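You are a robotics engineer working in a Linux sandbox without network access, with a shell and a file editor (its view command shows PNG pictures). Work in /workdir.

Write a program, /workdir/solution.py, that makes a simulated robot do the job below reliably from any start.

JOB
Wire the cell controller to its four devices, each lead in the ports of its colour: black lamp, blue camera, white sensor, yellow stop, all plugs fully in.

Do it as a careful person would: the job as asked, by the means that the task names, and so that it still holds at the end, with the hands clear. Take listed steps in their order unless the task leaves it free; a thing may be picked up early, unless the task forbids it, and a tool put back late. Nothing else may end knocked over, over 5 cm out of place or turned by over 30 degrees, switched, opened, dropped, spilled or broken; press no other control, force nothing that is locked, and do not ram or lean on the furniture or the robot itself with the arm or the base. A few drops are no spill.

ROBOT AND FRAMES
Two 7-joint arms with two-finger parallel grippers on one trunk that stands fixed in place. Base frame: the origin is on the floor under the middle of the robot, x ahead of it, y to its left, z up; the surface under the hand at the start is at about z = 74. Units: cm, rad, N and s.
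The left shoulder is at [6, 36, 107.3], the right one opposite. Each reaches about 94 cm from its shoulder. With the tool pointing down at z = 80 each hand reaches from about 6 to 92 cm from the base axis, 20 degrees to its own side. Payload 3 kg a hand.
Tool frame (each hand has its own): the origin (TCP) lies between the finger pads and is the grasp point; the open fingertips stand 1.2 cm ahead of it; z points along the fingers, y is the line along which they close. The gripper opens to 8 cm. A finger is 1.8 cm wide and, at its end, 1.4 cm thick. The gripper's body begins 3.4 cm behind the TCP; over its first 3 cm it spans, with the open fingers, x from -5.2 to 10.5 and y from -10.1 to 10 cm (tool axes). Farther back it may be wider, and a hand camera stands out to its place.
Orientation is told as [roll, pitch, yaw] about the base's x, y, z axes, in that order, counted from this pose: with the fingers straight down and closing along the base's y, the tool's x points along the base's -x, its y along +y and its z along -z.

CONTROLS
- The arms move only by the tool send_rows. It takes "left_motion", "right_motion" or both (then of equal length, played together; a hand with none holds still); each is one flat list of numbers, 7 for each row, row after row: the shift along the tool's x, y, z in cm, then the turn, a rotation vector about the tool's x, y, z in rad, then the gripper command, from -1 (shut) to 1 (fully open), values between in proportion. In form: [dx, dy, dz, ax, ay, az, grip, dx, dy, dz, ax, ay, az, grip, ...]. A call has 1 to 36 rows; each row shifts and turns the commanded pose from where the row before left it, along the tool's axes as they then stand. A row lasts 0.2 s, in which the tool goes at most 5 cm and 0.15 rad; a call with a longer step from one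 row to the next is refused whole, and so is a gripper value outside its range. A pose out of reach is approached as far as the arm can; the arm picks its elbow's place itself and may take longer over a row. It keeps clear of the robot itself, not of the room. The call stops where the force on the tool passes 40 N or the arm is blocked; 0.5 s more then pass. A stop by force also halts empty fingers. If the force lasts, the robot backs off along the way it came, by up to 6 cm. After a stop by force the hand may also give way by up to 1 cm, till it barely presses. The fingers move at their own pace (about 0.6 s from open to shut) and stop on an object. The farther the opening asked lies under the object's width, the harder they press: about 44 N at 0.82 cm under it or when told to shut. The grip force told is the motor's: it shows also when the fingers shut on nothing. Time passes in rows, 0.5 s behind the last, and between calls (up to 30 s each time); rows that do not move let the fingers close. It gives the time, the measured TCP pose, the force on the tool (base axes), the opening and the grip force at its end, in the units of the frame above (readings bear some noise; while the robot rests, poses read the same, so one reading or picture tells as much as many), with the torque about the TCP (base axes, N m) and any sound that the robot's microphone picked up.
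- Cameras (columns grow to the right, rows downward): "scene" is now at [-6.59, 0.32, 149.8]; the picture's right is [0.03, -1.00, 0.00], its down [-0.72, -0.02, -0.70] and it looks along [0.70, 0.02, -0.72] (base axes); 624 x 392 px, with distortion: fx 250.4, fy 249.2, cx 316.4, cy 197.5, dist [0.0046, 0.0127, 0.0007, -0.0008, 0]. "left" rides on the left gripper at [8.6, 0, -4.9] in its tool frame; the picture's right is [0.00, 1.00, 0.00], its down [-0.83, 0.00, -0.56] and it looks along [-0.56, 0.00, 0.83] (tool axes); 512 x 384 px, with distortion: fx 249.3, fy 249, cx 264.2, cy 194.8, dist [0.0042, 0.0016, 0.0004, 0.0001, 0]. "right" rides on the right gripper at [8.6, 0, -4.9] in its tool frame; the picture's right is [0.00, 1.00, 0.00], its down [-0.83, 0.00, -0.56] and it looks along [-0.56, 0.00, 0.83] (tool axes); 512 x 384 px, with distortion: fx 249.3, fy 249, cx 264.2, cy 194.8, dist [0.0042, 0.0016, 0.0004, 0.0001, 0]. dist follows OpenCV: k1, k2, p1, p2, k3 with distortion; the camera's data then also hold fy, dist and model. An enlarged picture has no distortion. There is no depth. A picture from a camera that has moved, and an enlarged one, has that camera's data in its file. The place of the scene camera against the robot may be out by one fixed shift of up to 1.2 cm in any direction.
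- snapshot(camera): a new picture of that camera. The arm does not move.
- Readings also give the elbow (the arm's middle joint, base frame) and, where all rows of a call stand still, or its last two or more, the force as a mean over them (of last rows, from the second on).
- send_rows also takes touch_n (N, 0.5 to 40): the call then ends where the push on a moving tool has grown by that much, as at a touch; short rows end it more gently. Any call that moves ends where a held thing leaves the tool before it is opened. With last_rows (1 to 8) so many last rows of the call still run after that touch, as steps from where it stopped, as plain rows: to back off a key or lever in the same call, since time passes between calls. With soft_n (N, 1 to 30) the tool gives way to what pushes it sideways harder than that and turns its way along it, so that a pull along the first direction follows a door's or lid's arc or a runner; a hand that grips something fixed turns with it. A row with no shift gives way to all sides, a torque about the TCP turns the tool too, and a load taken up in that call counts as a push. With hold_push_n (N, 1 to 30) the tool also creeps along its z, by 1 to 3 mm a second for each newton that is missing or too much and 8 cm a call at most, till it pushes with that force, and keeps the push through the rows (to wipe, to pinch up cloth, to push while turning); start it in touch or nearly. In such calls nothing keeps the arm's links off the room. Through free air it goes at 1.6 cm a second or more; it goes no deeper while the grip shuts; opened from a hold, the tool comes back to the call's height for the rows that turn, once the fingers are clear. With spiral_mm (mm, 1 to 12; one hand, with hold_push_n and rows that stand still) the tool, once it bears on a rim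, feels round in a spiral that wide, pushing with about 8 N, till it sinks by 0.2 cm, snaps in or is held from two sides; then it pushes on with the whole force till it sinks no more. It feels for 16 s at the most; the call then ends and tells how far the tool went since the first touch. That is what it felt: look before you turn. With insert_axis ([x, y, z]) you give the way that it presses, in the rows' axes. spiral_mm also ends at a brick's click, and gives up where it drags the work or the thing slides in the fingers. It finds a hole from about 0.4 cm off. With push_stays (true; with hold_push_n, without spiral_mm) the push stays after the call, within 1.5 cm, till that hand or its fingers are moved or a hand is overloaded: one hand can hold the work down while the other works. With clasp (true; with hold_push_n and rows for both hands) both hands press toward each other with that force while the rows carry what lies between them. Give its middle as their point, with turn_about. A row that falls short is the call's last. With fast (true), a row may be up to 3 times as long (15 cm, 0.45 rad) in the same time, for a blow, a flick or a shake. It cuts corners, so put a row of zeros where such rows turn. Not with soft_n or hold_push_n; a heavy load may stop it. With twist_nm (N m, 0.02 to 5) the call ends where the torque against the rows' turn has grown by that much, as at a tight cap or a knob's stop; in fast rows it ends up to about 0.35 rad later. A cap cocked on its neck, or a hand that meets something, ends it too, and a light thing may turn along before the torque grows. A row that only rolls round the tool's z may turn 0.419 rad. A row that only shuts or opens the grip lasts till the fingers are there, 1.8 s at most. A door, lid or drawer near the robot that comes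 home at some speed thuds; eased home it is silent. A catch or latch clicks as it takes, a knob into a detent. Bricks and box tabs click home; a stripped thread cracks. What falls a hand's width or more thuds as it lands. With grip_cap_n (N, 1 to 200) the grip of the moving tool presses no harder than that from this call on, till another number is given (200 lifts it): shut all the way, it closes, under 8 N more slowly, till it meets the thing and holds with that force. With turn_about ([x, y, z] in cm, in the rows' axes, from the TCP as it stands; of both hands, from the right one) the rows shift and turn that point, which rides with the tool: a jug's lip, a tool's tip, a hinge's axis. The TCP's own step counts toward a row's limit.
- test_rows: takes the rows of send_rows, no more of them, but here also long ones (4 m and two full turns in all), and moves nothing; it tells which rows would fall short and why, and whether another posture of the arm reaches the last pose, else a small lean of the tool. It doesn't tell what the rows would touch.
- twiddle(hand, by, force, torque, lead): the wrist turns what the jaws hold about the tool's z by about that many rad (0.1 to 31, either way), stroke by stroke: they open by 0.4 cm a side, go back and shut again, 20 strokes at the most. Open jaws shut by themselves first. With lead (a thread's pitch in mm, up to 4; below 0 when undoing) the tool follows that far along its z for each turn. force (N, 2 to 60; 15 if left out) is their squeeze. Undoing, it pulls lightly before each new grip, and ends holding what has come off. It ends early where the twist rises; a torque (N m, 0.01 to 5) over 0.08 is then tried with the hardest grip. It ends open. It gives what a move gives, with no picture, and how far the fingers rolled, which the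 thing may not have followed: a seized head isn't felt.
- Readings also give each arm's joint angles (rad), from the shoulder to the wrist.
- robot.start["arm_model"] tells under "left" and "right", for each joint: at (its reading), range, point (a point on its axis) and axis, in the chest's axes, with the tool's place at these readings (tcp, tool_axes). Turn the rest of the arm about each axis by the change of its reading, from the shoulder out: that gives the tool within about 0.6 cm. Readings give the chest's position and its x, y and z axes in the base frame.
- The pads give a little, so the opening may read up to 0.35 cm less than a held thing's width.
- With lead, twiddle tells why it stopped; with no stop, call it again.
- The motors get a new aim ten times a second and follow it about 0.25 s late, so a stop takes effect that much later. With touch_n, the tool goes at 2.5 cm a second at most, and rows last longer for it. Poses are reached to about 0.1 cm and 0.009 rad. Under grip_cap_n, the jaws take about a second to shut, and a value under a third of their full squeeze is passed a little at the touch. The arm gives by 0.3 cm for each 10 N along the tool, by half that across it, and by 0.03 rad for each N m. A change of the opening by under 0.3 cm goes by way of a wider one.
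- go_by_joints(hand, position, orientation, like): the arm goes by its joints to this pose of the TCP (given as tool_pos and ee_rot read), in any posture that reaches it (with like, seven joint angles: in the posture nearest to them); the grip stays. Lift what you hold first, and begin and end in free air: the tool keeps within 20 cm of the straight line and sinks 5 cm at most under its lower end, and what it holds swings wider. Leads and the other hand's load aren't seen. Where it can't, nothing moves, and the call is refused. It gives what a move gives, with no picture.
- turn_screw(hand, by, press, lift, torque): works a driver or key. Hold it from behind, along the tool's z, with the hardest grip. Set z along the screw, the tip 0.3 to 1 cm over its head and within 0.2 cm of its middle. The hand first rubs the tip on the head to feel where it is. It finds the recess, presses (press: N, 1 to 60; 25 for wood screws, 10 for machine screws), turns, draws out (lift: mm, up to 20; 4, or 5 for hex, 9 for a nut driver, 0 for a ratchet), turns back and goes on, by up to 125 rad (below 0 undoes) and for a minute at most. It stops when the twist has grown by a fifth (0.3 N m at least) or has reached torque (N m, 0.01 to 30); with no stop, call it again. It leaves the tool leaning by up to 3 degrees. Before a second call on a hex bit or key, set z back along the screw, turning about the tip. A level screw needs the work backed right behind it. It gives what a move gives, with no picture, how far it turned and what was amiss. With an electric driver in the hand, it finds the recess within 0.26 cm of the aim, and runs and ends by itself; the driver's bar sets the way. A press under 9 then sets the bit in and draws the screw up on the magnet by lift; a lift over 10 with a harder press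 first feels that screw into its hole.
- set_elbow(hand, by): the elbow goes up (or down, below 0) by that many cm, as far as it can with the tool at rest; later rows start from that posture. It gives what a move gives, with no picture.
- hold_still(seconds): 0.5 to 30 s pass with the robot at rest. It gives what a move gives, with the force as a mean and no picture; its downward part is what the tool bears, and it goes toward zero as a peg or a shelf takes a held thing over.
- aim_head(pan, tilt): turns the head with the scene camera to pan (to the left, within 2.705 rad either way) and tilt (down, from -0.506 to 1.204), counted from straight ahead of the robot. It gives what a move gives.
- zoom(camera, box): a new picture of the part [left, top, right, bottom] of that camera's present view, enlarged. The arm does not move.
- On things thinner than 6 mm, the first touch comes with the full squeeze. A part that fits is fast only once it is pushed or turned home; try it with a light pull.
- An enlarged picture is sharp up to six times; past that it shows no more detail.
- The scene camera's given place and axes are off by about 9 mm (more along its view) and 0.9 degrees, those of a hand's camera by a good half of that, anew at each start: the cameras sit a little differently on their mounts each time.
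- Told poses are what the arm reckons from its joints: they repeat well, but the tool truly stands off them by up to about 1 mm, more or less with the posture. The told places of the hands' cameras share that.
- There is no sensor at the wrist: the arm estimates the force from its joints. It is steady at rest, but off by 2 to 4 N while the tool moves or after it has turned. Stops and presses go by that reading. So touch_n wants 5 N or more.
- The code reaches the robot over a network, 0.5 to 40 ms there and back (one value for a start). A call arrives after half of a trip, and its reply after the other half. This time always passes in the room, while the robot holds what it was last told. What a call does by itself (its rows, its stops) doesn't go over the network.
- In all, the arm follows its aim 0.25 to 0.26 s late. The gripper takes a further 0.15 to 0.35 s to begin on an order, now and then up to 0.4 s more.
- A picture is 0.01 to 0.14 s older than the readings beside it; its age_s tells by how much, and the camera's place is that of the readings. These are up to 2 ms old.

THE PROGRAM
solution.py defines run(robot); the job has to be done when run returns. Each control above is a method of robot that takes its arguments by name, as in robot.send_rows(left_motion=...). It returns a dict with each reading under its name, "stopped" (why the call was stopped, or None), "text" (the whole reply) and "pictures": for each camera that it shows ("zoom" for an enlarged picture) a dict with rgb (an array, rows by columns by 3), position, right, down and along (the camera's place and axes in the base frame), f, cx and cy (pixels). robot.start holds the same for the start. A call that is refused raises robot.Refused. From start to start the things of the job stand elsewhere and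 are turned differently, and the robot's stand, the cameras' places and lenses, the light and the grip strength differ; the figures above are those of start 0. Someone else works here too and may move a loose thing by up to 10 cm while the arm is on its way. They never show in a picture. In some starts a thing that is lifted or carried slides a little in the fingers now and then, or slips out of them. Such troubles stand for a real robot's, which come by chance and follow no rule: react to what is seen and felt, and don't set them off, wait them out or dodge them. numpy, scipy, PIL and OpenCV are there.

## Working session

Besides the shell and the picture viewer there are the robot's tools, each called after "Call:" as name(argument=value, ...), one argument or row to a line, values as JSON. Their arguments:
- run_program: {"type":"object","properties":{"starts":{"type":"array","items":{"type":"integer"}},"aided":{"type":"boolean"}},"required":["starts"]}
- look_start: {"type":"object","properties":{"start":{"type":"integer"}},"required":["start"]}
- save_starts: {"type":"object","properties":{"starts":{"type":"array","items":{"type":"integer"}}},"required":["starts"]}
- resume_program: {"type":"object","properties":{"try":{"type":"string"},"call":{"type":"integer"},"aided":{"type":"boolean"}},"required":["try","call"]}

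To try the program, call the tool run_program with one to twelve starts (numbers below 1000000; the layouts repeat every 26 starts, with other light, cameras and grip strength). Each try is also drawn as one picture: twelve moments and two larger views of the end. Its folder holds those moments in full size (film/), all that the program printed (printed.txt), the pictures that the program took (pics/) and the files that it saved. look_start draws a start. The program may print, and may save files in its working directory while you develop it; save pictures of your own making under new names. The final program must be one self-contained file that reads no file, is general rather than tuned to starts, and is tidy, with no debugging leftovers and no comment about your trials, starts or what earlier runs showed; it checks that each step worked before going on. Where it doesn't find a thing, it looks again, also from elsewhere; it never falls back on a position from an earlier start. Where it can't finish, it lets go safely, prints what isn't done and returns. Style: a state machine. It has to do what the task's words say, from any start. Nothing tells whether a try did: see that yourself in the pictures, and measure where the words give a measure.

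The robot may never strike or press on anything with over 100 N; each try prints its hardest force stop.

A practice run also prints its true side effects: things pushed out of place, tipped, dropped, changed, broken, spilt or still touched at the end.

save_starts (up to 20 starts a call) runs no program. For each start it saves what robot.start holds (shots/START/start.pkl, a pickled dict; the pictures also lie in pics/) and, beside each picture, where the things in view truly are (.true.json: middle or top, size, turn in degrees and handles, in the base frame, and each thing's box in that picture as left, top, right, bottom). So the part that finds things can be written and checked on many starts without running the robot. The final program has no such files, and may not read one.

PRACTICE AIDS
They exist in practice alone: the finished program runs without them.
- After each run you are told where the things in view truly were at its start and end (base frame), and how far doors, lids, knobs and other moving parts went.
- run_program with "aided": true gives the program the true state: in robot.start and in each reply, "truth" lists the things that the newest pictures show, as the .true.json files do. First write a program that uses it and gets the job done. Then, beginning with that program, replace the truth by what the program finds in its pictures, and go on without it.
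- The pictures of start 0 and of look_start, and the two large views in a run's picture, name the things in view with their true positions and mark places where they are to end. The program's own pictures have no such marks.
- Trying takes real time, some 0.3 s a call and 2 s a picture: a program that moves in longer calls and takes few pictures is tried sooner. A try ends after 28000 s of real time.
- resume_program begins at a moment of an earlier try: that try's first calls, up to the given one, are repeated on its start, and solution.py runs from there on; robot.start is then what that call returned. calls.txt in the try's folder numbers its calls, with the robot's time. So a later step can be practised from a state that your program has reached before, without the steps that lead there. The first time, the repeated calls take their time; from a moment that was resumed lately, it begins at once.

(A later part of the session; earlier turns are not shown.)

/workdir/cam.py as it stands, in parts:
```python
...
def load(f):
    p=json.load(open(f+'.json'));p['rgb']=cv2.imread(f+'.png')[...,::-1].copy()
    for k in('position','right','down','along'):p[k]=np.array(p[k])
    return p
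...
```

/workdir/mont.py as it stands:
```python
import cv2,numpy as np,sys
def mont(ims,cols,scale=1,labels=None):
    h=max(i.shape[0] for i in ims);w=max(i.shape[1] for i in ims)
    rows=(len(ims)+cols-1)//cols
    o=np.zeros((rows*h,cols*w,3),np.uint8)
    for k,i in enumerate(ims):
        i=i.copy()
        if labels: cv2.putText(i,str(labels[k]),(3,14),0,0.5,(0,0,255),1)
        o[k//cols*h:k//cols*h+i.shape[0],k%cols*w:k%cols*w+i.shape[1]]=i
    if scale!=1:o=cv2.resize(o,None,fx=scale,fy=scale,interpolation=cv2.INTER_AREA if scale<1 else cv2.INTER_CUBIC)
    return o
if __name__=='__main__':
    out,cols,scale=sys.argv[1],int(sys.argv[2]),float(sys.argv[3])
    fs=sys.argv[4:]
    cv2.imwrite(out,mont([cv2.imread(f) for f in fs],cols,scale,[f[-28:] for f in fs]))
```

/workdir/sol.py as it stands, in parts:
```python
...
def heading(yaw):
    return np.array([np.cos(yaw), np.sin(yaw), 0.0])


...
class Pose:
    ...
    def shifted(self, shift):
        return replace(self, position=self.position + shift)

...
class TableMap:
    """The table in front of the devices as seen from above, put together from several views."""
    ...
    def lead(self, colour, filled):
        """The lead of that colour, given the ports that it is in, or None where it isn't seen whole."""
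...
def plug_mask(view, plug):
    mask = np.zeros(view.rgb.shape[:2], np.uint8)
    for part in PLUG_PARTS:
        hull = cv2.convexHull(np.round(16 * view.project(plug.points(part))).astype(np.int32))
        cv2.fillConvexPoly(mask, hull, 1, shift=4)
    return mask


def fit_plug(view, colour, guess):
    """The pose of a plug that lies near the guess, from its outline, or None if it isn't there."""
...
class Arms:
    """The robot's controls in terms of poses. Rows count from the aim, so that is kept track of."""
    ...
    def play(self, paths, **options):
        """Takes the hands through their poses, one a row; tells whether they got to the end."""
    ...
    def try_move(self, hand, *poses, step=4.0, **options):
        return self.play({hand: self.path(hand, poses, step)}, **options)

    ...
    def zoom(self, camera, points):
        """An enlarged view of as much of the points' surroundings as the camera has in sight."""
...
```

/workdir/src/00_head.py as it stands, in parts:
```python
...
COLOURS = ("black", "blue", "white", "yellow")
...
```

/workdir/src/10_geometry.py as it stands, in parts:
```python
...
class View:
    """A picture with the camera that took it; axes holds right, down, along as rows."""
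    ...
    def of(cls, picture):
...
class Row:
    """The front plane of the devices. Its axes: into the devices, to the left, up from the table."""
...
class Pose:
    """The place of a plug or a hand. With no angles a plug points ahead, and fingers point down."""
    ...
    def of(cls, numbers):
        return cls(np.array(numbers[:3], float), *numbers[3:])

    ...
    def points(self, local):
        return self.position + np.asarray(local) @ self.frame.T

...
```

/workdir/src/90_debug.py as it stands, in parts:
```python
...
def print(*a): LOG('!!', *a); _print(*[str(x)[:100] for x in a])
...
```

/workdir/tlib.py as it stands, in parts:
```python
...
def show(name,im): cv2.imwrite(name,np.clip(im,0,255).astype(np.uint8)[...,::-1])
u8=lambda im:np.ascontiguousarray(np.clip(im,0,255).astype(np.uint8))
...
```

```bash
cd /workdir; head -75 runs/009_start0/log.txt | cut -c1-190; python3 mont.py v/a.png 4 0.82 $(ls runs/009_start0/map*.png | head -24)
```

```text
errors {'left': array([-0.07, -0.09,  0.62, -0.01,  0.01,  0.01]), 'right': array([-0.23,  0.37, -0.21, -0.  ,  0.  ,  0.01]), 'scene': array([-0.38,  0.04, -3.27, -0.  ,  0.01,  0.  ])}
ports [[ 77.    77.    76.99  76.99  76.99  76.99  76.98  76.98]
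 [-34.88 -24.88 -13.57  -7.86  -1.86   3.82  15.14  25.13]
 [ 77.94  77.94  77.94  77.94  77.94  77.94  77.94  77.94]]
#28 t=30 carry yellow left d=0.0  [58.18 30.92  1.28] -> [38.98 28.52  1.57] {} 
     fit [58.08 31.15 74.36  1.34  0.   -0.  ] moved [-0.1   0.23  0.06] err [ 0.32  0.06 -0.34  0.01] 0.1s
#48 t=56 carry yellow right d=0.0  [ 46.6  -17.48  -1.64] -> [ 39.   -19.78  -1.57] {} 
     fit [ 46.39 -17.53  74.7   -1.72   0.06   0.01] moved [-0.2  -0.05 -0.08] err [-0.19  0.01 -0.    0.01] 0.1s
#68 t=81 carry blue right d=0.0  [ 59.6  -38.28  -1.5 ] -> [ 45.5  -37.68  -1.57] {} 
     fit [ 59.45 -38.18  74.67  -1.51   0.07   0.  ] moved [-0.15  0.1  -0.01] err [-0.07  0.16 -0.03  0.01] 0.2s
#88 t=107 carry blue left d=0.0  [56.39  8.32  1.31] -> [45.49 10.62  1.57] {} 
     fit [56.15  8.58 74.29  1.31 -0.01 -0.01] moved [-0.23  0.26 -0.  ] err [ 0.41  0.12 -0.41 -0.  ] 0.1s
#108 t=132 carry black left d=0.0  [65.18 29.33  1.5 ] -> [51.98 28.52  1.57] {} 
     fit [65.12 27.91 75.43  1.58 -0.32 -0.  ] moved [-0.05 -1.41  0.08] err [-1.39 -0.02  0.73  0.01] 0.1s
#128 t=158 carry black right d=0.0  [ 64.79 -15.27  -1.15] -> [ 52.   -18.18  -1.57] {} 
     fit [ 64.58 -14.8   74.8   -1.24  -0.24   0.05] moved [-0.21  0.47 -0.09] err [-0.57  0.19  0.1  -0.02] 0.1s
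#148 t=183 rake white right d=4.0  [ 73.96 -18.26   0.  ] -> [ 61.   -18.27   0.  ] {} 
#155 t=197 rake white left d=6.0  [74.53 17.92  0.  ] -> [60.98 17.91  0.  ] {} 
#162 t=210 plug_in white right d=0.0  [ 59.   -22.48  -1.93] -> [ 74.9  -24.88   0.  ] {} 
     fit [ 58.7  -22.77  74.7   -1.95   0.01  -0.  ] moved [-0.29 -0.29 -0.02] err [-0.03  0.12 -0.    0.  ] 0.1s
     held true off [-0.28  0.01 -0.01] -90.0 90 [77.2, 78.6] gap 1.62
     #171 None {"right joints allow a turn about the tool's z of": [2.618, -4.712], 'heard': 'snap'} [75.18, -24.96, 78.85] [-16.9, 0.2, 6.3]
#177 t=233 plug_in white right d=0.0  [58.78 13.52  1.5 ] -> [ 74.89 -13.57   0.  ] {} 
     fit [58.38 13.58 74.64  1.5   0.03 -0.  ] moved [-0.41  0.05  0.  ] err [ 0.22  0.14 -0.06 -0.  ] 0.1s
     held true off [-0.13 -0.06  0.05] -90.0 90 [77.3, 78.7] gap 1.62
     #186 stopped in row 10 (right hand): the force on the tool changed by as much as was asked; the commanded pose now  {"right joints allow a turn about the tool's z of": [2.443, -4.712], 
#192 t=255 plug_in black left d=0.0  [52.38 28.72  1.51] -> [74.88 25.13  0.  ] {} 
     fit [52.18 28.42 74.7   1.59 -0.03 -0.  ] moved [-0.2  -0.3   0.09] err [-0.28  0.12 -0.    0.02] 0.1s
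     held true off [ 0.28  0.02 -0.09] -90.0 90 [77.3, 78.7] gap 1.6
     #201 stopped in row 10 (left hand): the force on the tool changed by as much as was asked; the commanded pose now l {"left joints allow a turn about the tool's z of": [4.712, -2.618], '
#207 t=275 plug_in black left d=0.0  [ 52.19 -11.68  -1.64] -> [74.89 -1.87  0.  ] {} 
     fit [ 52.22 -11.55  74.72  -1.71  -0.22   0.05] moved [ 0.03  0.13 -0.07] err [-0.48  0.16  0.02  0.  ] 0.1s
     held true off [ 0.58 -0.05  0.11] -90.0 91 [77.3, 78.8] gap 1.62
     #216 stopped in row 9 (left hand): the force on the tool changed by as much as was asked; the commanded pose now li {"left joints allow a turn about the tool's z of": [4.712, -1.92], 'h
#222 t=299 plug_in blue left d=0.0  [45.79 10.92  1.57] -> [74.88 15.14  0.  ] {} 
     fit [45.46 11.27 74.19  1.55  0.   -0.01] moved [-0.33  0.35 -0.02] err [ 0.42  0.15 -0.51  0.  ] 0.1s
     held true off [-0.62 -0.02  0.11] -90.0 90 [77.4, 78.8] gap 1.62
     #231 stopped in row 10 (left hand): the force on the tool changed by as much as was asked; the commanded pose now l {"left joints allow a turn about the tool's z of": [4.712, -2.443], '
!! plug_in: the blue plug stopped 0.7 cm short
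#238 t=323 carry blue left d=4.0  [54.4  15.32  0.04] -> [58.48 11.52  1.57] {} 
!! carry: the left hand fell short
#249 t=339 carry blue left d=5.0  [56.79 12.32  0.  ] -> [58.49 10.12  1.57] {} 
!! carry: the left hand fell short
#260 t=354 carry blue left d=8.0  [55.76 13.58  0.34] -> [58.49  8.92  1.57] {} 
!! carry: the left hand fell short
#271 t=370 carry blue left d=9.0  [55.06 11.    0.79] -> [58.49  9.12  1.57] {} 
     #277 stopped in row 4 (left hand): the force on the tool changed by as much as was asked; the commanded pose now li {"left joints allow a turn about the tool's z of": [6.283, -0.698], '
#283 t=388 carry blue left d=12.5  [57.61  5.53  1.46] -> [58.49  5.42  1.57] {} 
     #287 stopped in row 1 (left hand): the force on the tool passed its limit at 40 N (the readings are from after the  {"left joints allow a turn about the tool's z of": [6.283, -0.698], '
!! take_hold: the fingers shut to 0.73 cm
#293 t=402 carry blue left d=12.5  [57.37  5.55  1.44] -> [58.49  5.42  1.57] {} 
#305 t=419 carry blue left d=13.5  [58.07  4.52  1.44] -> [58.49  4.42  1.57] {'blue': {'black'}} 
#317 t=436 carry blue left d=13.5  [58.42  4.6   1.47] -> [58.49  4.42  1.57] {'blue': {'black'}} 
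#329 t=454 carry blue left d=14.5  [58.44  3.38  1.47] -> [58.49  3.22  1.57] {'blue': {'black'}} 
     #335 stopped in row 4 (left hand): the force on the tool changed by as much as was asked; the commanded pose now li {"left joints allow a turn about the tool's z of": [6.283, -0.524], '
#341 t=470 carry blue left d=13.0  [57.18  4.86  1.49] -> [58.49  4.72  1.57] {} 
     #345 stopped in row 1 (left hand): the force on the tool passed its limit at 40 N (the readings are from after the  {"left joints allow a turn about the tool's z of": [6.283, -0.698], '
!! take_hold: the fingers shut to 1.34 cm
#351 t=484 carry blue left d=13.5  [56.99  4.53  1.5 ] -> [58.49  4.42  1.57] {} 
#363 t=501 carry blue left d=14.5  [58.27  3.35  1.48] -> [58.49  3.22  1.57] {'blue': {'black'}} 
#375 t=518 carry blue left d=14.5  [58.28  3.38  1.5 ] -> [58.49  3.22  1.57] {} 
#387 t=535 carry blue left d=14.5  [58.37  3.36  1.45] -> [58.49  3.22  1.57] {} 
#399 t=552 carry blue left d=14.0  [58.32  3.81  1.46] -> [58.49  3.72  1.57] {} 
#411 t=569 carry blue left d=14.5  [58.23  3.31  1.5 ] -> [58.49  3.22  1.57] {'blue': {'black'}} 
#423 t=586 carry blue left d=14.0  [58.27  3.74  1.5 ] -> [58.49  3.52  1.57] {} 
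     #427 stopped in row 1 (left hand): the force on the tool passed its limit at 40 N (the readings are from after the  {"left joints allow a turn about the tool's z of": [6.283, -0.698], '
!! take_hold: the fingers shut to 0.97 cm
     #428 stopped in row 1 (left hand): the force on the tool passed its limit at 40 N (the readings are from after the  {"left joints allow a turn about the tool's z of": [6.283, -0.698], '
#433 t=600 carry blue left d=14.5  [58.3   3.27  1.5 ] -> [58.49  3.02  1.57] {} 
#445 t=619 carry blue left d=14.5  [58.39  2.93  1.57] -> [58.49  2.82  1.57] {} 
#457 t=636 carry blue left d=14.0  [58.33  3.26  1.5 ] -> [58.49  3.12  1.57] {} 
#469 t=652 carry blue left d=14.5  [58.5   2.71  1.5 ] -> [58.49  2.62  1.57] {} 
#481 t=670 carry blue left d=14.0  [58.36  3.02  1.5 ] -> [58.49  2.92  1.57] {} 
#493 t=687 carry blue left d=14.0  [58.35  3.    1.5 ] -> [58.49  2.92  1.57] {} 
#505 t=704 carry blue left d=14.0  [58.48  3.    1.5 ] -> [58.49  2.92  1.57] {} 
```

View /workdir/v/a.png

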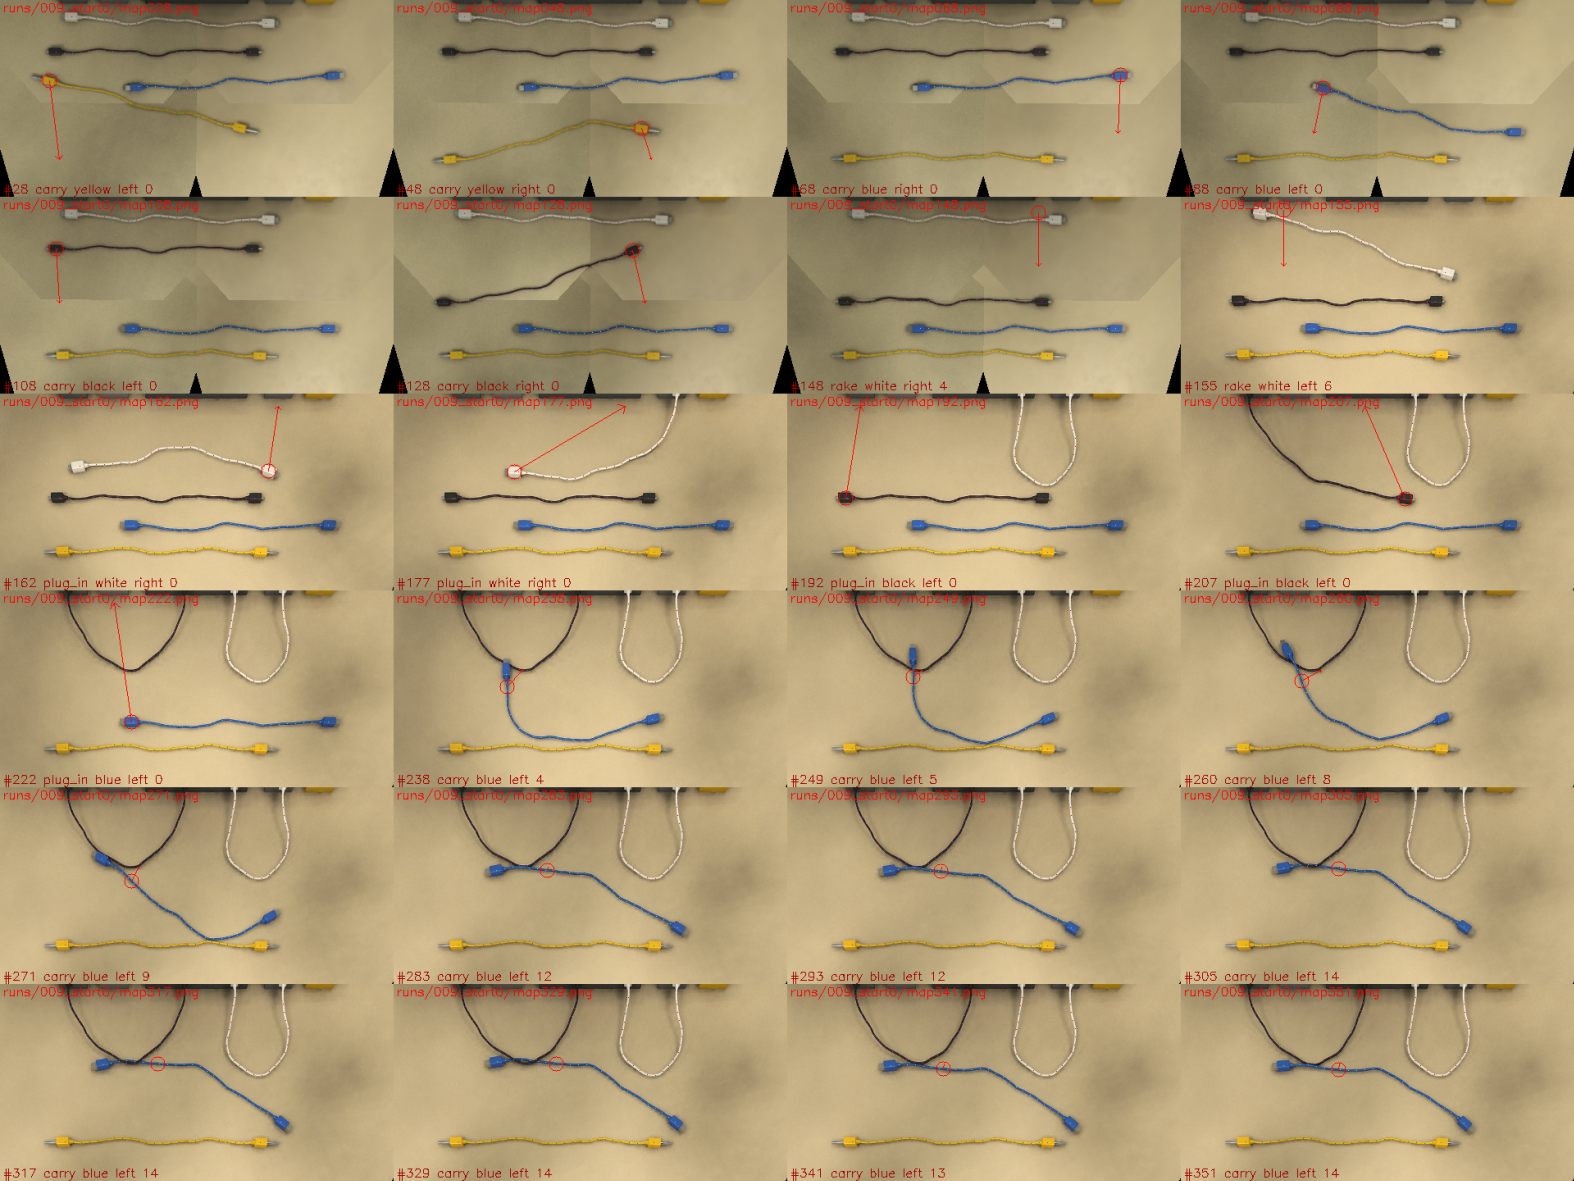

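```bash
cd /workdir && cat > lg.sh <<'E'
#!/bin/bash
sed -E 's/\{"(left|right) joints allow[^]]*\],? ?/{/; s/stopped in row ([0-9]+) \((left|right) hand\): the force on the tool changed[^{]*/touch r\1 /; s/\(the readings are[^{]*//' $1/log.txt | cut -c1-${2:-170}
E
chmod +x lg.sh; ./lg.sh runs/009_start0 | grep -A3 plug_in | grep "  #"; ./lg.sh runs/009_start2 | head -72; cat > t2.py <<'E'
from tlib import *
import glob,sys
ims=[]
for f in sorted(sum((glob.glob(d+'/*_hover.pkl') for d in sys.argv[1:]),[]))[:24]:
    d=pickle.load(open(f,'rb'));v=View(**dict(d['view'],rgb=d['view']['rgb'].astype(np.float32)))
    p=fit_plug(v,d['colour'],Pose.of(d['guess']));im=u8(v.rgb)
    if p:cv2.drawContours(im,cv2.findContours(plug_mask(v,p),0,1)[0],-1,(255,0,0),1)
    ims.append(im[40:340,106:406])
show('v/a.png',mont(ims,6,.85))
E
python3 t2.py runs/009_start0 runs/009_start2
```

```text
     #171 None {'heard': 'snap'} [75.18, -24.96, 78.85] [-16.9, 0.2, 6.3]
     #186 touch r10 {'heard': 'snap', 'stopped in row 10 (right hand)': "the force on the tool changed by as much as was asked; the commanded pose now lies on the row's l
     #201 touch r10 {'heard': 'snap', 'stopped in row 10 (left hand)': "the force on the tool changed by as much as was asked; the commanded pose now lies on the row's li
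     #216 touch r9 {'heard': 'snap', 'stopped in row 9 (left hand)': "the force on the tool changed by as much as was asked; the commanded pose now lies on the row's line
     #231 touch r10 {'stopped in row 10 (left hand)': "the force on the tool changed by as much as was asked; the commanded pose now lies on the row's line, as far along 
errors {'left': array([ 0.2 ,  0.44, -0.43,  0.  ,  0.01,  0.  ]), 'right': array([-0.6 , -0.37,  0.94, -0.  , -0.  , -0.01]), 'scene': array([-0.26, -0.02,  1.2 ,  0.  ,
ports [[ 76.94  76.94  76.94  76.94  76.94  76.94  76.94  76.94]
 [-29.93 -19.92  -8.64  -2.96   3.02   8.69  19.94  29.87]
 [ 77.9   77.9   77.9   77.9   77.9   77.9   77.9   77.9 ]]
#21 t=22 carry yellow left d=0.0  [52.74 26.41  1.47] -> [38.94 25.81  1.57] {'white': {'black', 'blue'}} 
     fit [52.46 26.9  74.19  1.52 -0.   -0.  ] moved [-0.29  0.49  0.06] err [ 0.39  0.11 -0.51  0.01] 0.1s
#34 t=43 carry yellow right d=0.0  [ 50.14 -20.39  -1.26] -> [ 38.94 -22.89  -1.57] {'white': {'black', 'blue'}} 
     fit [ 50.05 -20.36  74.69  -1.27   0.05  -0.  ] moved [-0.09  0.03 -0.01] err [-0.16  0.07 -0.01  0.02] 0.1s
#47 t=60 carry blue right d=0.0  [ 61.14 -13.59  -1.83] -> [ 45.44 -19.39  -1.57] {'white': {'black', 'blue'}} 
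     fit [ 61.03 -13.85  74.69  -1.82   0.09  -0.01] moved [-0.11 -0.25  0.01] err [-0.13  0.07 -0.01 -0.  ] 0.1s
#60 t=79 carry blue left d=8.0  [63.52 14.79  0.76] -> [45.44 21.51  1.57] {'white': {'black', 'blue'}} 
#72 t=97 carry black right d=0.0  [ 62.54 -35.59  -1.71] -> [ 51.94 -33.39  -1.57] {'white': {'black'}} 
     fit [ 62.48 -35.27  74.71  -1.79  -0.25   0.05] moved [-0.06  0.32 -0.08] err [-0.56  0.07  0.01 -0.01] 0.1s
#85 t=116 carry black left d=12.5  [66.51 -2.61  0.91] -> [51.94  2.61  1.57] {'white': {'black'}} 
#97 t=135 carry white left d=13.0  [65.8  14.48  1.45] -> [58.44 14.41  1.57] {} 
#109 t=153 carry white right d=9.5  [ 66.73 -10.22  -0.94] -> [ 58.44 -13.19  -1.57] {} 
!! carry: the right hand fell short
#120 t=170 plug_in white right d=0.0  [ 64.14 -18.59  -1.57] -> [ 74.84 -19.92  -0.  ] {} 
     fit [ 63.87 -18.73  74.69  -1.61   0.01  -0.  ] moved [-0.27 -0.14 -0.04] err [-0.02  0.07 -0.01 -0.01] 0.1s
     held true off [-0.05 -0.   -0.05] -90.0 90 [77.1, 78.5] gap 1.62
     #129 touch r10 {'heard': 'snap', 'stopped in row 10 (right hand)': "the force on the tool changed by as much as was asked; the commanded pose now lies on the row's l
#135 t=191 plug_in white right d=0.0  [55.74 17.61  1.57] -> [74.84 -8.64 -0.  ] {} 
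     fit [55.18 18.32 74.24  1.61  0.   -0.  ] moved [-0.56  0.71  0.04] err [ 0.68  0.18 -0.46 -0.02] 0.1s
     held true off [-0.81 -0.01  0.04] -89.0 90 [77.2, 78.6] gap 1.62
     #144 touch r10 {'stopped in row 10 (right hand)': "the force on the tool changed by as much as was asked; the commanded pose now lies on the row's line, as far along
!! plug_in: the white plug stopped 0.0 cm short
#151 t=216 plug_in white right d=0.0  [56.74 -4.59  0.64] -> [74.84 -8.64 -0.  ] {'black': {'white'}} 
     fit [56.27 -4.51 74.66  0.63  0.05 -0.  ] moved [-0.48  0.08 -0.01] err [ 0.04  0.17 -0.14 -0.02] 0.1s
     held true off [-0.18 -0.    0.09] -89.0 87 [77.1, 78.8] gap 1.62
     #160 touch r8 {'stopped in row 8 (right hand)': "the force on the tool changed by as much as was asked; the commanded pose now lies on the row's line, as far along a
!! plug_in: the white plug stopped 0.6 cm short
#167 t=239 plug_in white right d=0.0  [57.34 -4.99  0.59] -> [74.84 -8.64 -0.  ] {'black': {'white'}} 
     fit [57.04 -4.85 74.65  0.59  0.05 -0.  ] moved [-0.3   0.14  0.  ] err [ 0.07  0.1  -0.15 -0.  ] 0.1s
     held true off [-0.1   0.02  0.18] -89.0 88 [77.2, 78.7] gap 1.64
     #176 touch r10 {'heard': 'snap', 'stopped in row 10 (right hand)': "the force on the tool changed by as much as was asked; the commanded pose now lies on the row's l
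#182 t=259 plug_in black left d=0.0  [49.94 14.61  1.64] -> [74.84 29.87 -0.  ] {} 
     fit [49.63 14.44 74.7   1.73 -0.03 -0.  ] moved [-0.32 -0.17  0.09] err [-0.25  0.11  0.    0.02] 0.1s
     held true off [ 0.28  0.12 -0.2 ] -90.0 90 [76.9, 78.3] gap 1.61
     #191 touch r7 {'stopped in row 7 (left hand)': "the force on the tool changed by as much as was asked; the commanded pose now lies on the row's line, as far along as
!! plug_in: the black plug stopped 1.2 cm short
#198 t=282 plug_in black left d=0.0  [59.34 30.61  0.  ] -> [74.84 29.87 -0.  ] {} 
     fit [59.12 30.67 74.68  0.06  0.02 -0.  ] moved [-0.23  0.06  0.06] err [-0.09 -0.03 -0.02 -0.01] 0.1s
     held true off [-0.    0.19 -0.08] -90.0 90 [77.2, 78.6] gap 1.62
     #207 touch r10 {'heard': 'snap', 'stopped in row 10 (left hand)': "the force on the tool changed by as much as was asked; the commanded pose now lies on the row's li
#213 t=300 plug_in black left d=0.0  [51.14 -5.99 -1.64] -> [74.84  3.02 -0.  ] {} 
     fit [51.03 -5.86 74.7  -1.7  -0.14  0.01] moved [-0.11  0.13 -0.06] err [-0.34 -0.01  0.   -0.  ] 0.1s
     #217 stopped in row 6 (left hand): the force on the tool passed its limit at 40 N {'stops so far': '1, the hardest at 40 N', 'stopped in row 6 (left hand)': 'the for
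!! take_hold: stopped in row 6 (left hand): the force on the tool passed its limit at 40 N 
#223 t=313 plug_in black left d=0.0  [51.14 -5.99 -1.64] -> [74.84  3.02 -0.  ] {} 
     fit [51.03 -5.86 74.7  -1.7  -0.14  0.02] moved [-0.11  0.13 -0.06] err [-0.34 -0.01 -0.   -0.01] 0.1s
     held true off [0.43 0.08 0.16] -90.0 91 [77.2, 78.7] gap 1.62
     #232 touch r10 {'heard': 'snap', 'stops so far': '1, the hardest at 40 N', 'stopped in row 10 (left hand)': "the force on the tool changed by as much as was asked; t
#238 t=335 plug_in blue left d=0.0  [44.54 29.21  1.63] -> [74.84 19.94 -0.  ] {} 
     fit [43.94 29.81 74.05  1.66 -0.    0.01] moved [-0.6   0.6   0.03] err [ 0.67  0.12 -0.65  0.  ] 0.1s
     held true off [-0.55  0.05  0.17] -89.0 91 [77.4, 78.9] gap 1.62
!! plug_in: the blue plug stopped -0.4 cm short
#254 t=360 carry blue left d=4.0  [54.34 20.01  0.03] -> [58.44 16.21  1.57] {} 
     #258 stopped in row 1 (left hand): the force on the tool passed its limit at 40 N {'stops so far': '2, the hardest at 40 N', 'stopped in row 1 (left hand)': 'the for
!! take_hold: the fingers shut to 1.39 cm
#264 t=372 carry blue left d=4.0  [54.58 20.04  0.07] -> [58.44 16.41  1.57] {} 
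     #270 touch r4 {'stops so far': '2, the hardest at 40 N', 'stopped in row 4 (left hand)': "the force on the tool changed by as much as was asked; the commanded pose n
#276 t=391 carry blue left d=6.5  [55.35 17.42  0.64] -> [58.44 15.51  1.57] {} 
     #282 touch r4 {'stops so far': '2, the hardest at 40 N', 'stopped in row 4 (left hand)': "the force on the tool changed by as much as was asked; the commanded pose n
#288 t=408 carry blue left d=11.5  [57.45 10.52  1.3 ] -> [58.44 10.31  1.57] {} 
#300 t=425 carry blue left d=12.0  [58.34  9.78  1.45] -> [58.44  9.61  1.57] {'blue': {'black'}} 
     #306 touch r4 {'stops so far': '2, the hardest at 40 N', 'stopped in row 4 (left hand)': "the force on the tool changed by as much as was asked; the commanded pose n
#312 t=443 carry blue left d=13.5  [58.14  8.32  1.42] -> [58.44  8.11  1.57] {'blue': {'black'}} 
#324 t=460 carry blue left d=13.5  [58.34  8.23  1.51] -> [58.44  8.11  1.57] {'blue': {'black'}} 
#336 t=478 carry blue left d=13.5  [58.33  8.14  1.48] -> [58.44  7.91  1.57] {} 
#348 t=495 carry blue left d=13.5  [58.5   7.81  1.46] -> [58.44  7.71  1.57] {} 
#360 t=512 carry blue left d=13.0  [58.37  8.04  1.45] -> [58.44  8.01  1.57] {} 
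#372 t=529 carry blue left d=13.0  [58.21  8.38  1.41] -> [58.44  8.21  1.57] {} 
```

View /workdir/v/a.png

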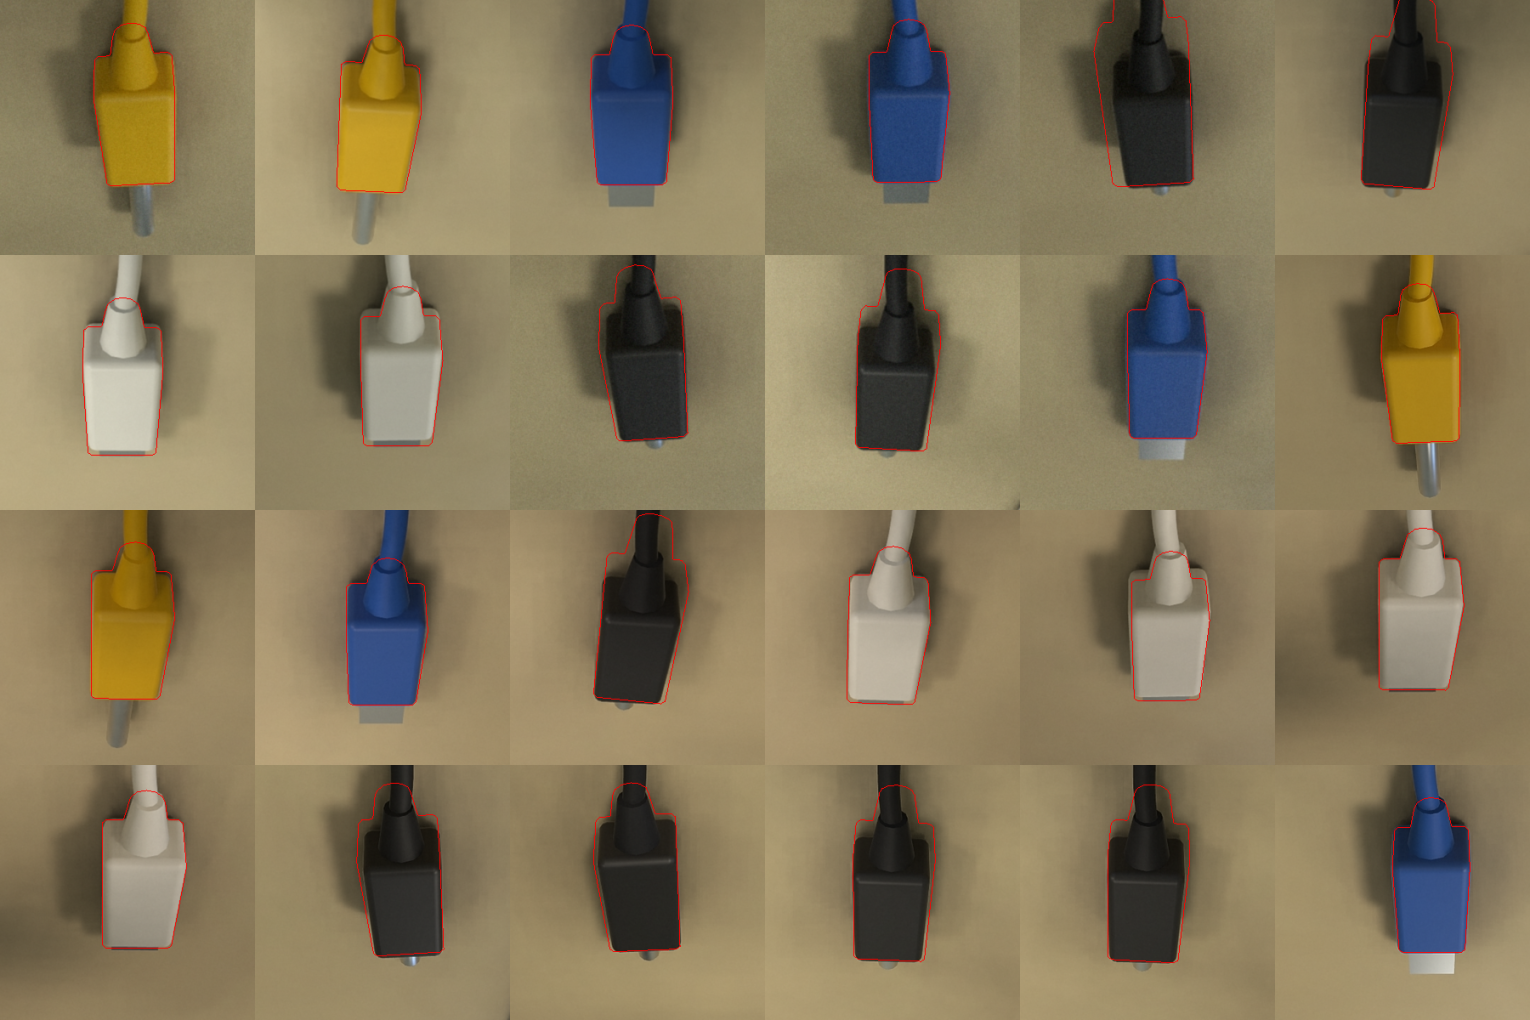

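```bash
cd /workdir && for s in 0 2; do grep -E "^     #" runs/009_start$s/log.txt | sed -E 's/^ *(#[0-9]+) .*(changed|limit|None).*\} /\1 \2 /' | head -22 | cut -c1-90; done; cat > t3.py <<'E'
from tlib import *
import glob
def LV(d):return View(**dict(d,rgb=d['rgb'].astype(np.float32)))
ims=[]
for f in sorted(glob.glob('runs/009_start*/*_held.pkl')):
    d=pickle.load(open(f,'rb'));t=min([t for t in d['truth'] if 'plug' in t['name']],key=lambda t:np.linalg.norm(t['centre']-d['pose'][:3]))
    print(f[9:19],d['colour'],d['pose'],t['centre'],t['yaw'],t['tilt']);ims.append(cv2.resize(u8(d['view']['rgb']),(384,288))[::-1,::-1])
d=pickle.load(open(sorted(glob.glob('runs/009_start0/*_map.pkl'))[0],'rb'));V=[LV(v) for v in d['views']];row=Row(*d['row'])
m=TableMap(V,row);print([m.lead(c,[]) is not None for c in COLOURS])
ims+=[cv2.resize(u8(V[0].rgb),(384,240)),cv2.resize(u8(m.rgb[::-1,::-1]),(384,192)),cv2.resize(u8(m.evidence['white'][::-1,::-1,None]*[255,255,255]),(384,192))]
show('v/a.png',mont(ims,4))
print(m.rgb[m.points.shape[0]-35:-15,240].astype(int).tolist())
E
python3 t3.py
```

```text
#171 None [75.18, -24.96, 78.85] [-16.9, 0.2, 6.3]
#186 changed [75.01, -13.62, 78.86] [-1.0, 0.8, 1.4]
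#201 changed [74.54, 25.04, 78.98] [-3.8, 1.0, 1.4]
#216 changed [74.33, -1.96, 78.77] [-0.1, -0.6, 0.0]
#231 changed [74.19, 15.26, 78.86] [-2.2, 0.8, -0.1]
#277 changed [58.48, 9.13, 75.67] [-0.2, -0.7, 1.6]
#287 limit [57.57, 5.61, 75.33] [-0.3, 0.8, -1.1]
#335 changed [58.68, 3.29, 75.67] [0.9, 0.2, 0.2]
#345 limit [57.05, 4.88, 75.27] [1.2, -0.5, 0.7]
#427 limit [58.31, 3.73, 75.3] [1.2, -0.6, 0.6]
#428 limit [58.33, 3.76, 75.24] [1.3, 0.9, 0.8]
#593 limit [58.77, 2.74, 75.26] [-0.8, -0.4, -0.8]
#627 limit [58.62, 2.85, 75.23] [-1.1, 2.2, 0.6]
#711 limit [58.64, 2.79, 75.27] [-1.1, -0.2, 0.2]
#889 limit [58.3, 3.36, 75.41] [-1.3, -0.4, 2.9]
#891 changed [58.58, 3.13, 75.67] [1.1, -0.6, -0.4]
#129 changed [74.93, -20.02, 78.83] [-1.3, 0.0, 1.3]
#144 changed [74.83, -8.6, 78.66] [-1.1, -1.7, 0.5]
#160 changed [74.2, -8.47, 78.82] [-2.6, -0.1, -0.2]
#176 changed [74.99, -8.7, 78.82] [-3.1, -0.8, 1.7]
#191 changed [73.66, 30.0, 78.63] [-3.0, 0.3, -1.6]
#207 changed [74.94, 29.87, 78.94] [0.0, 0.4, -0.5]
#217 limit [51.27, -5.2, 75.49] [0.2, 1.4, 2.6]
#232 changed [74.44, 2.94, 78.75] [-2.6, 0.5, 0.7]
#258 limit [54.29, 20.07, 75.22] [1.2, -1.7, 0.2]
#270 changed [58.42, 16.42, 75.55] [-0.5, 0.5, 0.6]
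#282 changed [58.43, 15.55, 75.55] [-1.2, 1.6, 2.4]
#306 changed [58.51, 9.63, 75.53] [1.0, -2.7, 2.7]
#498 changed [58.45, 8.48, 75.49] [-0.1, -0.6, -0.6]
     #798 stopped in row 4 (left hand): the held thing left the tool; the commanded pose i
start0/170 white [ 73.23  -25.01   78.81    0.001  -0.422  -0.003] [73.5, -25.0, 77.9] -90.0 90
start0/185 white [ 73.28  -13.64   78.85   -0.     -0.422   0.   ] [73.7, -13.7, 78.0] -90.0 90
start0/200 black [73.12  25.18  78.99   0.004 -0.419 -0.006] [74.0, 25.2, 78.0] -90.0 90
start0/215 black [73.11  -1.75  78.78   0.    -0.428 -0.004] [74.3, -1.8, 78.0] -90.0 91
start0/230 blue [72.77  15.32  78.89   0.001 -0.424 -0.002] [72.9, 15.3, 78.1] -90.0 90
start2/128 white [ 73.2   -20.     78.75    0.001  -0.421   0.002] [73.7, -20.0, 77.8] -90.0 90
start2/143 white [73.06  -8.59  78.76   0.006 -0.415 -0.002] [72.8, -8.6, 77.9] -89.0 90
start2/159 white [73.13  -8.5   78.81  -0.005 -0.424  0.008] [73.5, -8.5, 78.0] -89.0 87
start2/175 white [73.15  -8.62  78.72  -0.003 -0.424 -0.002] [73.6, -8.6, 78.0] -89.0 88
start2/190 black [72.93  29.98  78.71   0.005 -0.412  0.   ] [73.8, 30.1, 77.6] -90.0 90
start2/206 black [73.1   29.92  78.88  -0.002 -0.421 -0.005] [73.7, 30.1, 77.9] -90.0 90
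start2/231 black [72.97   3.02  78.74  -0.001 -0.42  -0.002] [74.0, 3.1, 78.0] -90.0 91
start2/246 blue [72.69  20.05  78.83   0.005 -0.43   0.   ] [72.9, 20.1, 78.1] -89.0 91
[True, True, False, True]
[[177, 156, 116], [176, 155, 117], [165, 144, 107], [156, 136, 100], [144, 127, 95], [129, 115, 89], [187, 178, 158], [235, 226, 206], [199, 187, 162], [150, 133, 101], [159, 139, 104], [162, 141, 106], [163, 142, 106], [160, 140, 105], [159, 140, 106], [158, 140, 106], [154, 135, 100], [153, 133, 101], [149, 131, 98], [145, 127, 97]]
```

View /workdir/v/a.png

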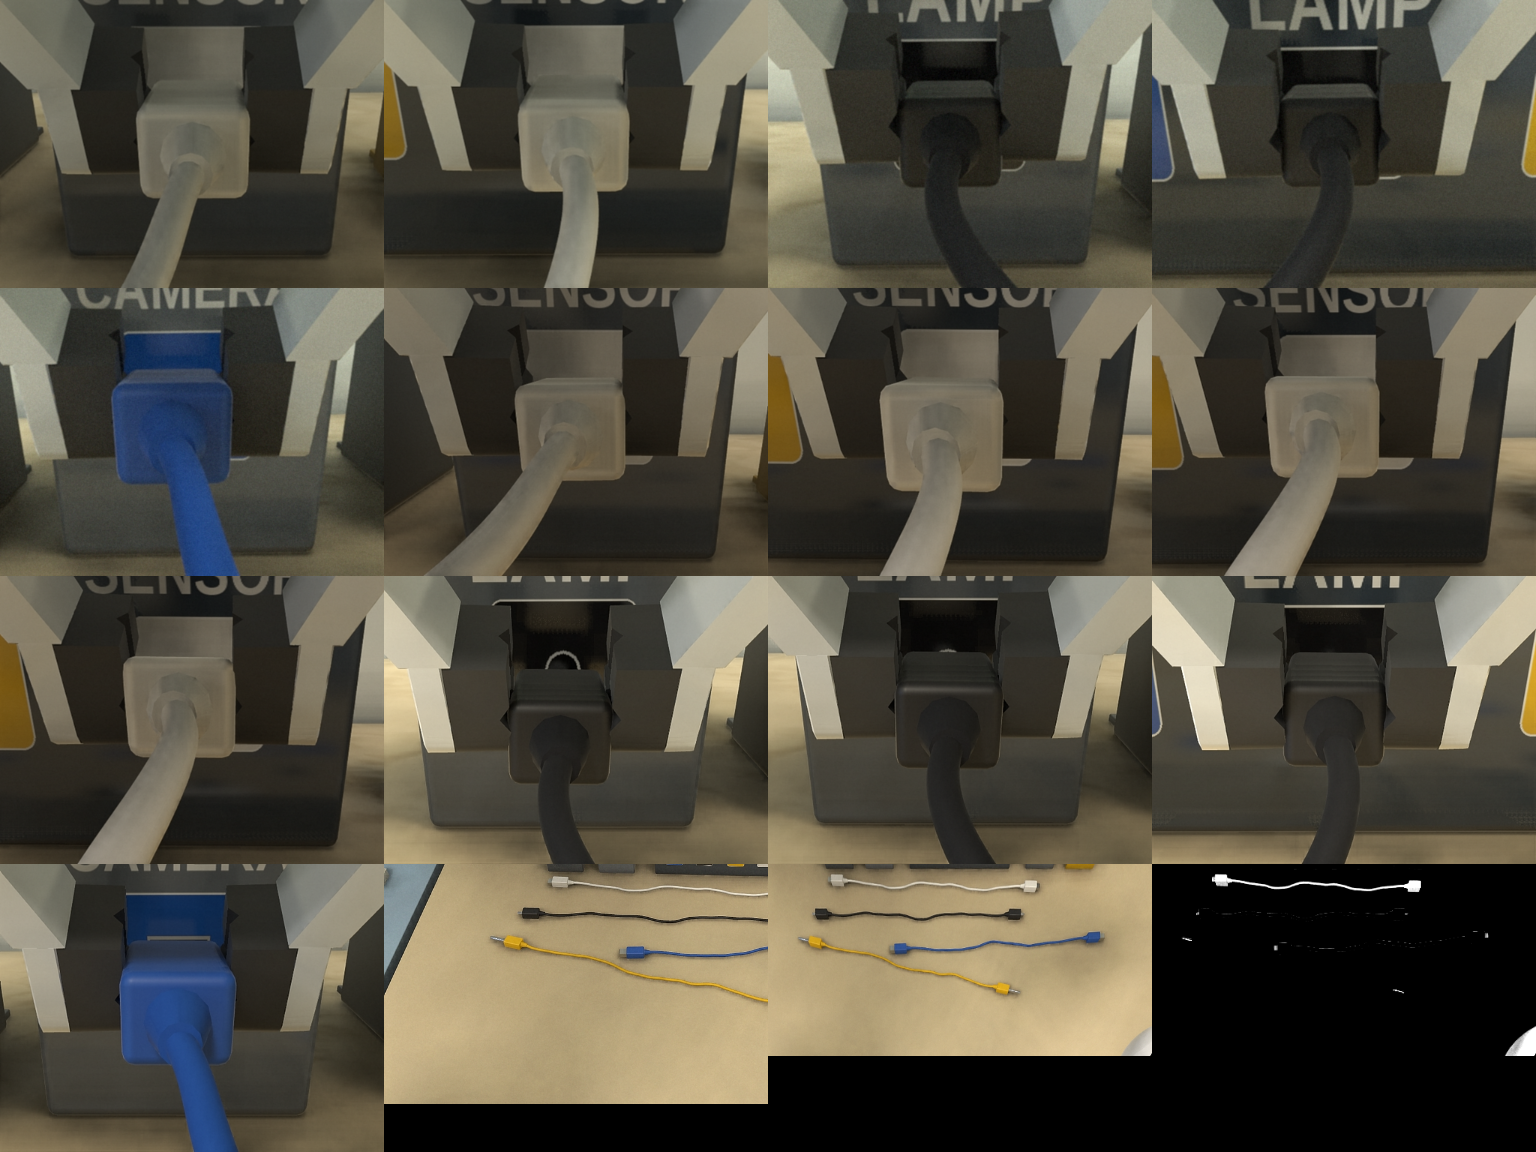

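```bash
cd /workdir && cat sol.py > solution.py && cat >> solution.py <<'E'
def run(robot):
    if not robot.start.get('pictures'): robot.start['pictures']={}
    a=Arms(robot);h='left';a.opening[h]=0
    for dy,dz in [(0,0),(.35,0),(0,-.4),(-.3,.4),(0,.7),(0,0)]:
        p=Pose(np.array([72.2,15+dy,78.8+dz]),0,-.42)
        a.try_move(h,p,step=.5);a.try_move(h,p.shifted([1.4,0,0]),step=.5)
        r=robot.zoom(camera=h,box=[200,250,330,350]);t=min([t for t in r['truth'] if t['name']=='blue plug'],key=lambda t:-t['centre'][0])
        t0=a.readings['time']
        a.play({h:[a.aim[h]]*2},hold_push_n=18,spiral_mm=6,insert_axis=[float(x) for x in heading(0)@p.tool_axes])
        l=a.readings
        print(dy,dz,t['centre'],t['tilt'],'->',l[h+'_tool_pos'],l[h+'_ee_rot'],l[h+'_force'],round(l['time']-t0,1),{k:v for k,v in l.items() if not k.startswith(('left','right','chest','head')) and k not in('text','time','truth','pictures')})
E
```

```text
(no output)
```

Call:
resume_program(
  try="009_start0",
  call=229,
  aided=true,
)

```text
start 0: the program ran to its end; ended at 374 s after 27 calls; force stops 0; side effects: cell blue lead a is still touched; picture: runs/010_start0/film.png
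truly, at the start (base frame, cm): yellow lead middle [52.5, 7.5, 74.3]; yellow plug middle [58.3, 31.8, 74.7], turned -14.0 degrees; yellow plug middle [46.3, -16.7, 74.7], turned 166.0 degrees; blue lead middle [57.7, -14.3, 74.3]; blue plug middle [56.5, 9.8, 74.7], turned 3.0 degrees; blue plug middle [59.3, -38.4, 74.7], turned -177.0 degrees; black lead middle [65.3, 5.3, 74.3]; black plug middle [65.1, 29.3, 74.7], turned 0.0 degrees; black plug middle [65.1, -18.6, 74.7], turned 180.0 degrees; white lead middle [72.6, 1.4, 74.3]; white plug middle [73.6, 25.4, 74.7], turned -2.0 degrees; white plug middle [72.1, -22.5, 74.7], turned 178.0 degrees; thumb nut middle [67.5, -56.5, 74.7], turned 90.0 degrees; palm cover middle [57.0, -57.9, 74.4], turned -2.0 degrees; thumb nut middle [73.7, -56.5, 74.7], turned 90.0 degrees
truly, at the end (base frame, cm): yellow lead middle [39.6, 3.4, 74.3]; yellow plug middle [39.1, 28.4, 74.7], turned 2.0 degrees; yellow plug middle [38.9, -21.6, 74.7], turned 177.0 degrees; blue lead middle [57.5, 2.5, 75.2]; blue plug middle [75.6, 15.1, 78.1], turned -91.0 degrees; blue plug middle [46.3, -18.3, 74.7], turned 162.0 degrees; black lead middle [64.5, 11.5, 75.8]; black plug middle [75.5, 25.0, 78.0], turned -90.0 degrees; black plug middle [75.5, -2.0, 78.0], turned -90.0 degrees; white lead middle [63.3, -19.6, 75.9]; white plug middle [75.5, -13.7, 78.0], turned -90.0 degrees; white plug middle [75.5, -25.0, 78.0], turned -90.0 degrees; palm cover middle [57.0, -57.9, 74.4], turned -2.0 degrees; thumb nut middle [67.5, -56.5, 74.7], turned 90.0 degrees; gripper palm middle [55.7, -70.0, 76.0], turned -87.0 degrees; thumb nut middle [73.7, -56.5, 74.7], turned 90.0 degrees
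e commanded pose is now the measured one', 'the left tool went since the first touch': [0.6, 0.01, 0.0], 'heard': 'snap', 'stopped in row 2 (left hand)': 'it sank and bears again, or is held from two sides; the commanded pose is now the measured one'}
0.35 0 [73.7, 15.4, 77.9] 90 -> [75.42, 14.99, 78.85] [0.009, -0.41, 0.0] [-5.7, 4.6, -0.3] 7.0 {'stopped': 'stopped in row 2 (left hand): it sank and bears again, or is held from two sides; the commanded pose is now the measured one', 'the left tool went since the first touch': [1.21, -0.36, 0.11], 'heard': 'snap', 'stopped in row 2 (left hand)': 'it sank and bears again, or is held from two sides; the commanded pose is now the measured one'}
0 -0.4 [73.7, 15.0, 77.6] 89 -> [75.49, 15.01, 78.81] [0.005, -0.424, -0.002] [-2.2, 2.9, 0.9] 7.0 {'stopped': 'stopped in row 2 (left hand): it sank and bears again, or is held from two sides; the commanded pose is now the measured one', 'the left tool went since the first touch': [1.26, 0.02, 0.46], 'heard': 'snap', 'stopped in row 2 (left hand)': 'it sank and bears again, or is held from two sides; the commanded pose is now the measured one'}
-0.3 0.4 [73.8, 14.7, 78.4] 89 -> [75.39, 15.01, 78.88] [-0.004, -0.408, 0.001] [-4.8, 4.8, 2.3] 6.1 {'stopped': 'stopped in row 2 (left hand): it sank and bears again, or is held from two sides; the commanded pose is now the measured one', 'the left tool went since the first touch': [1.2, 0.31, -0.22], 'heard': 'snap', 'stopped in row 2 (left hand)': 'it sank and bears again, or is held from two sides; the commanded pose is now the measured one'}
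0 0.7 [73.8, 15.0, 78.7] 88 -> [75.38, 15.01, 78.92] [-0.002, -0.405, 0.003] [-1.6, 4.4, 1.3] 8.6 {'stopped': 'stopped in row 2 (left hand): it sank and bears again, or is held from two sides; the commanded pose is now the measured one', 'the left tool went since the first touch': [1.16, 0.03, -0.54], 'heard': 'snap', 'stopped in row 2 (left hand)': 'it sank and bears again, or is held from two sides; the commanded pose is now the measured one'}
0 0 [73.8, 15.0, 78.0] 87 -> [75.47, 15.08, 78.84] [0.01, -0.428, -0.023] [-4.1, 3.9, 2.8] 11.1 {'stopped': 'stopped in row 2 (left hand): it sank and bears again, or is held from two sides; the commanded pose is now the measured one', 'the left tool went since the first touch': [0.62, 0.07, -0.04], 'heard': 'snap', 'stopped in row 2 (left hand)': 'it sank and bears again, or is held from two sides; the commanded pose is now the measured one'}
```

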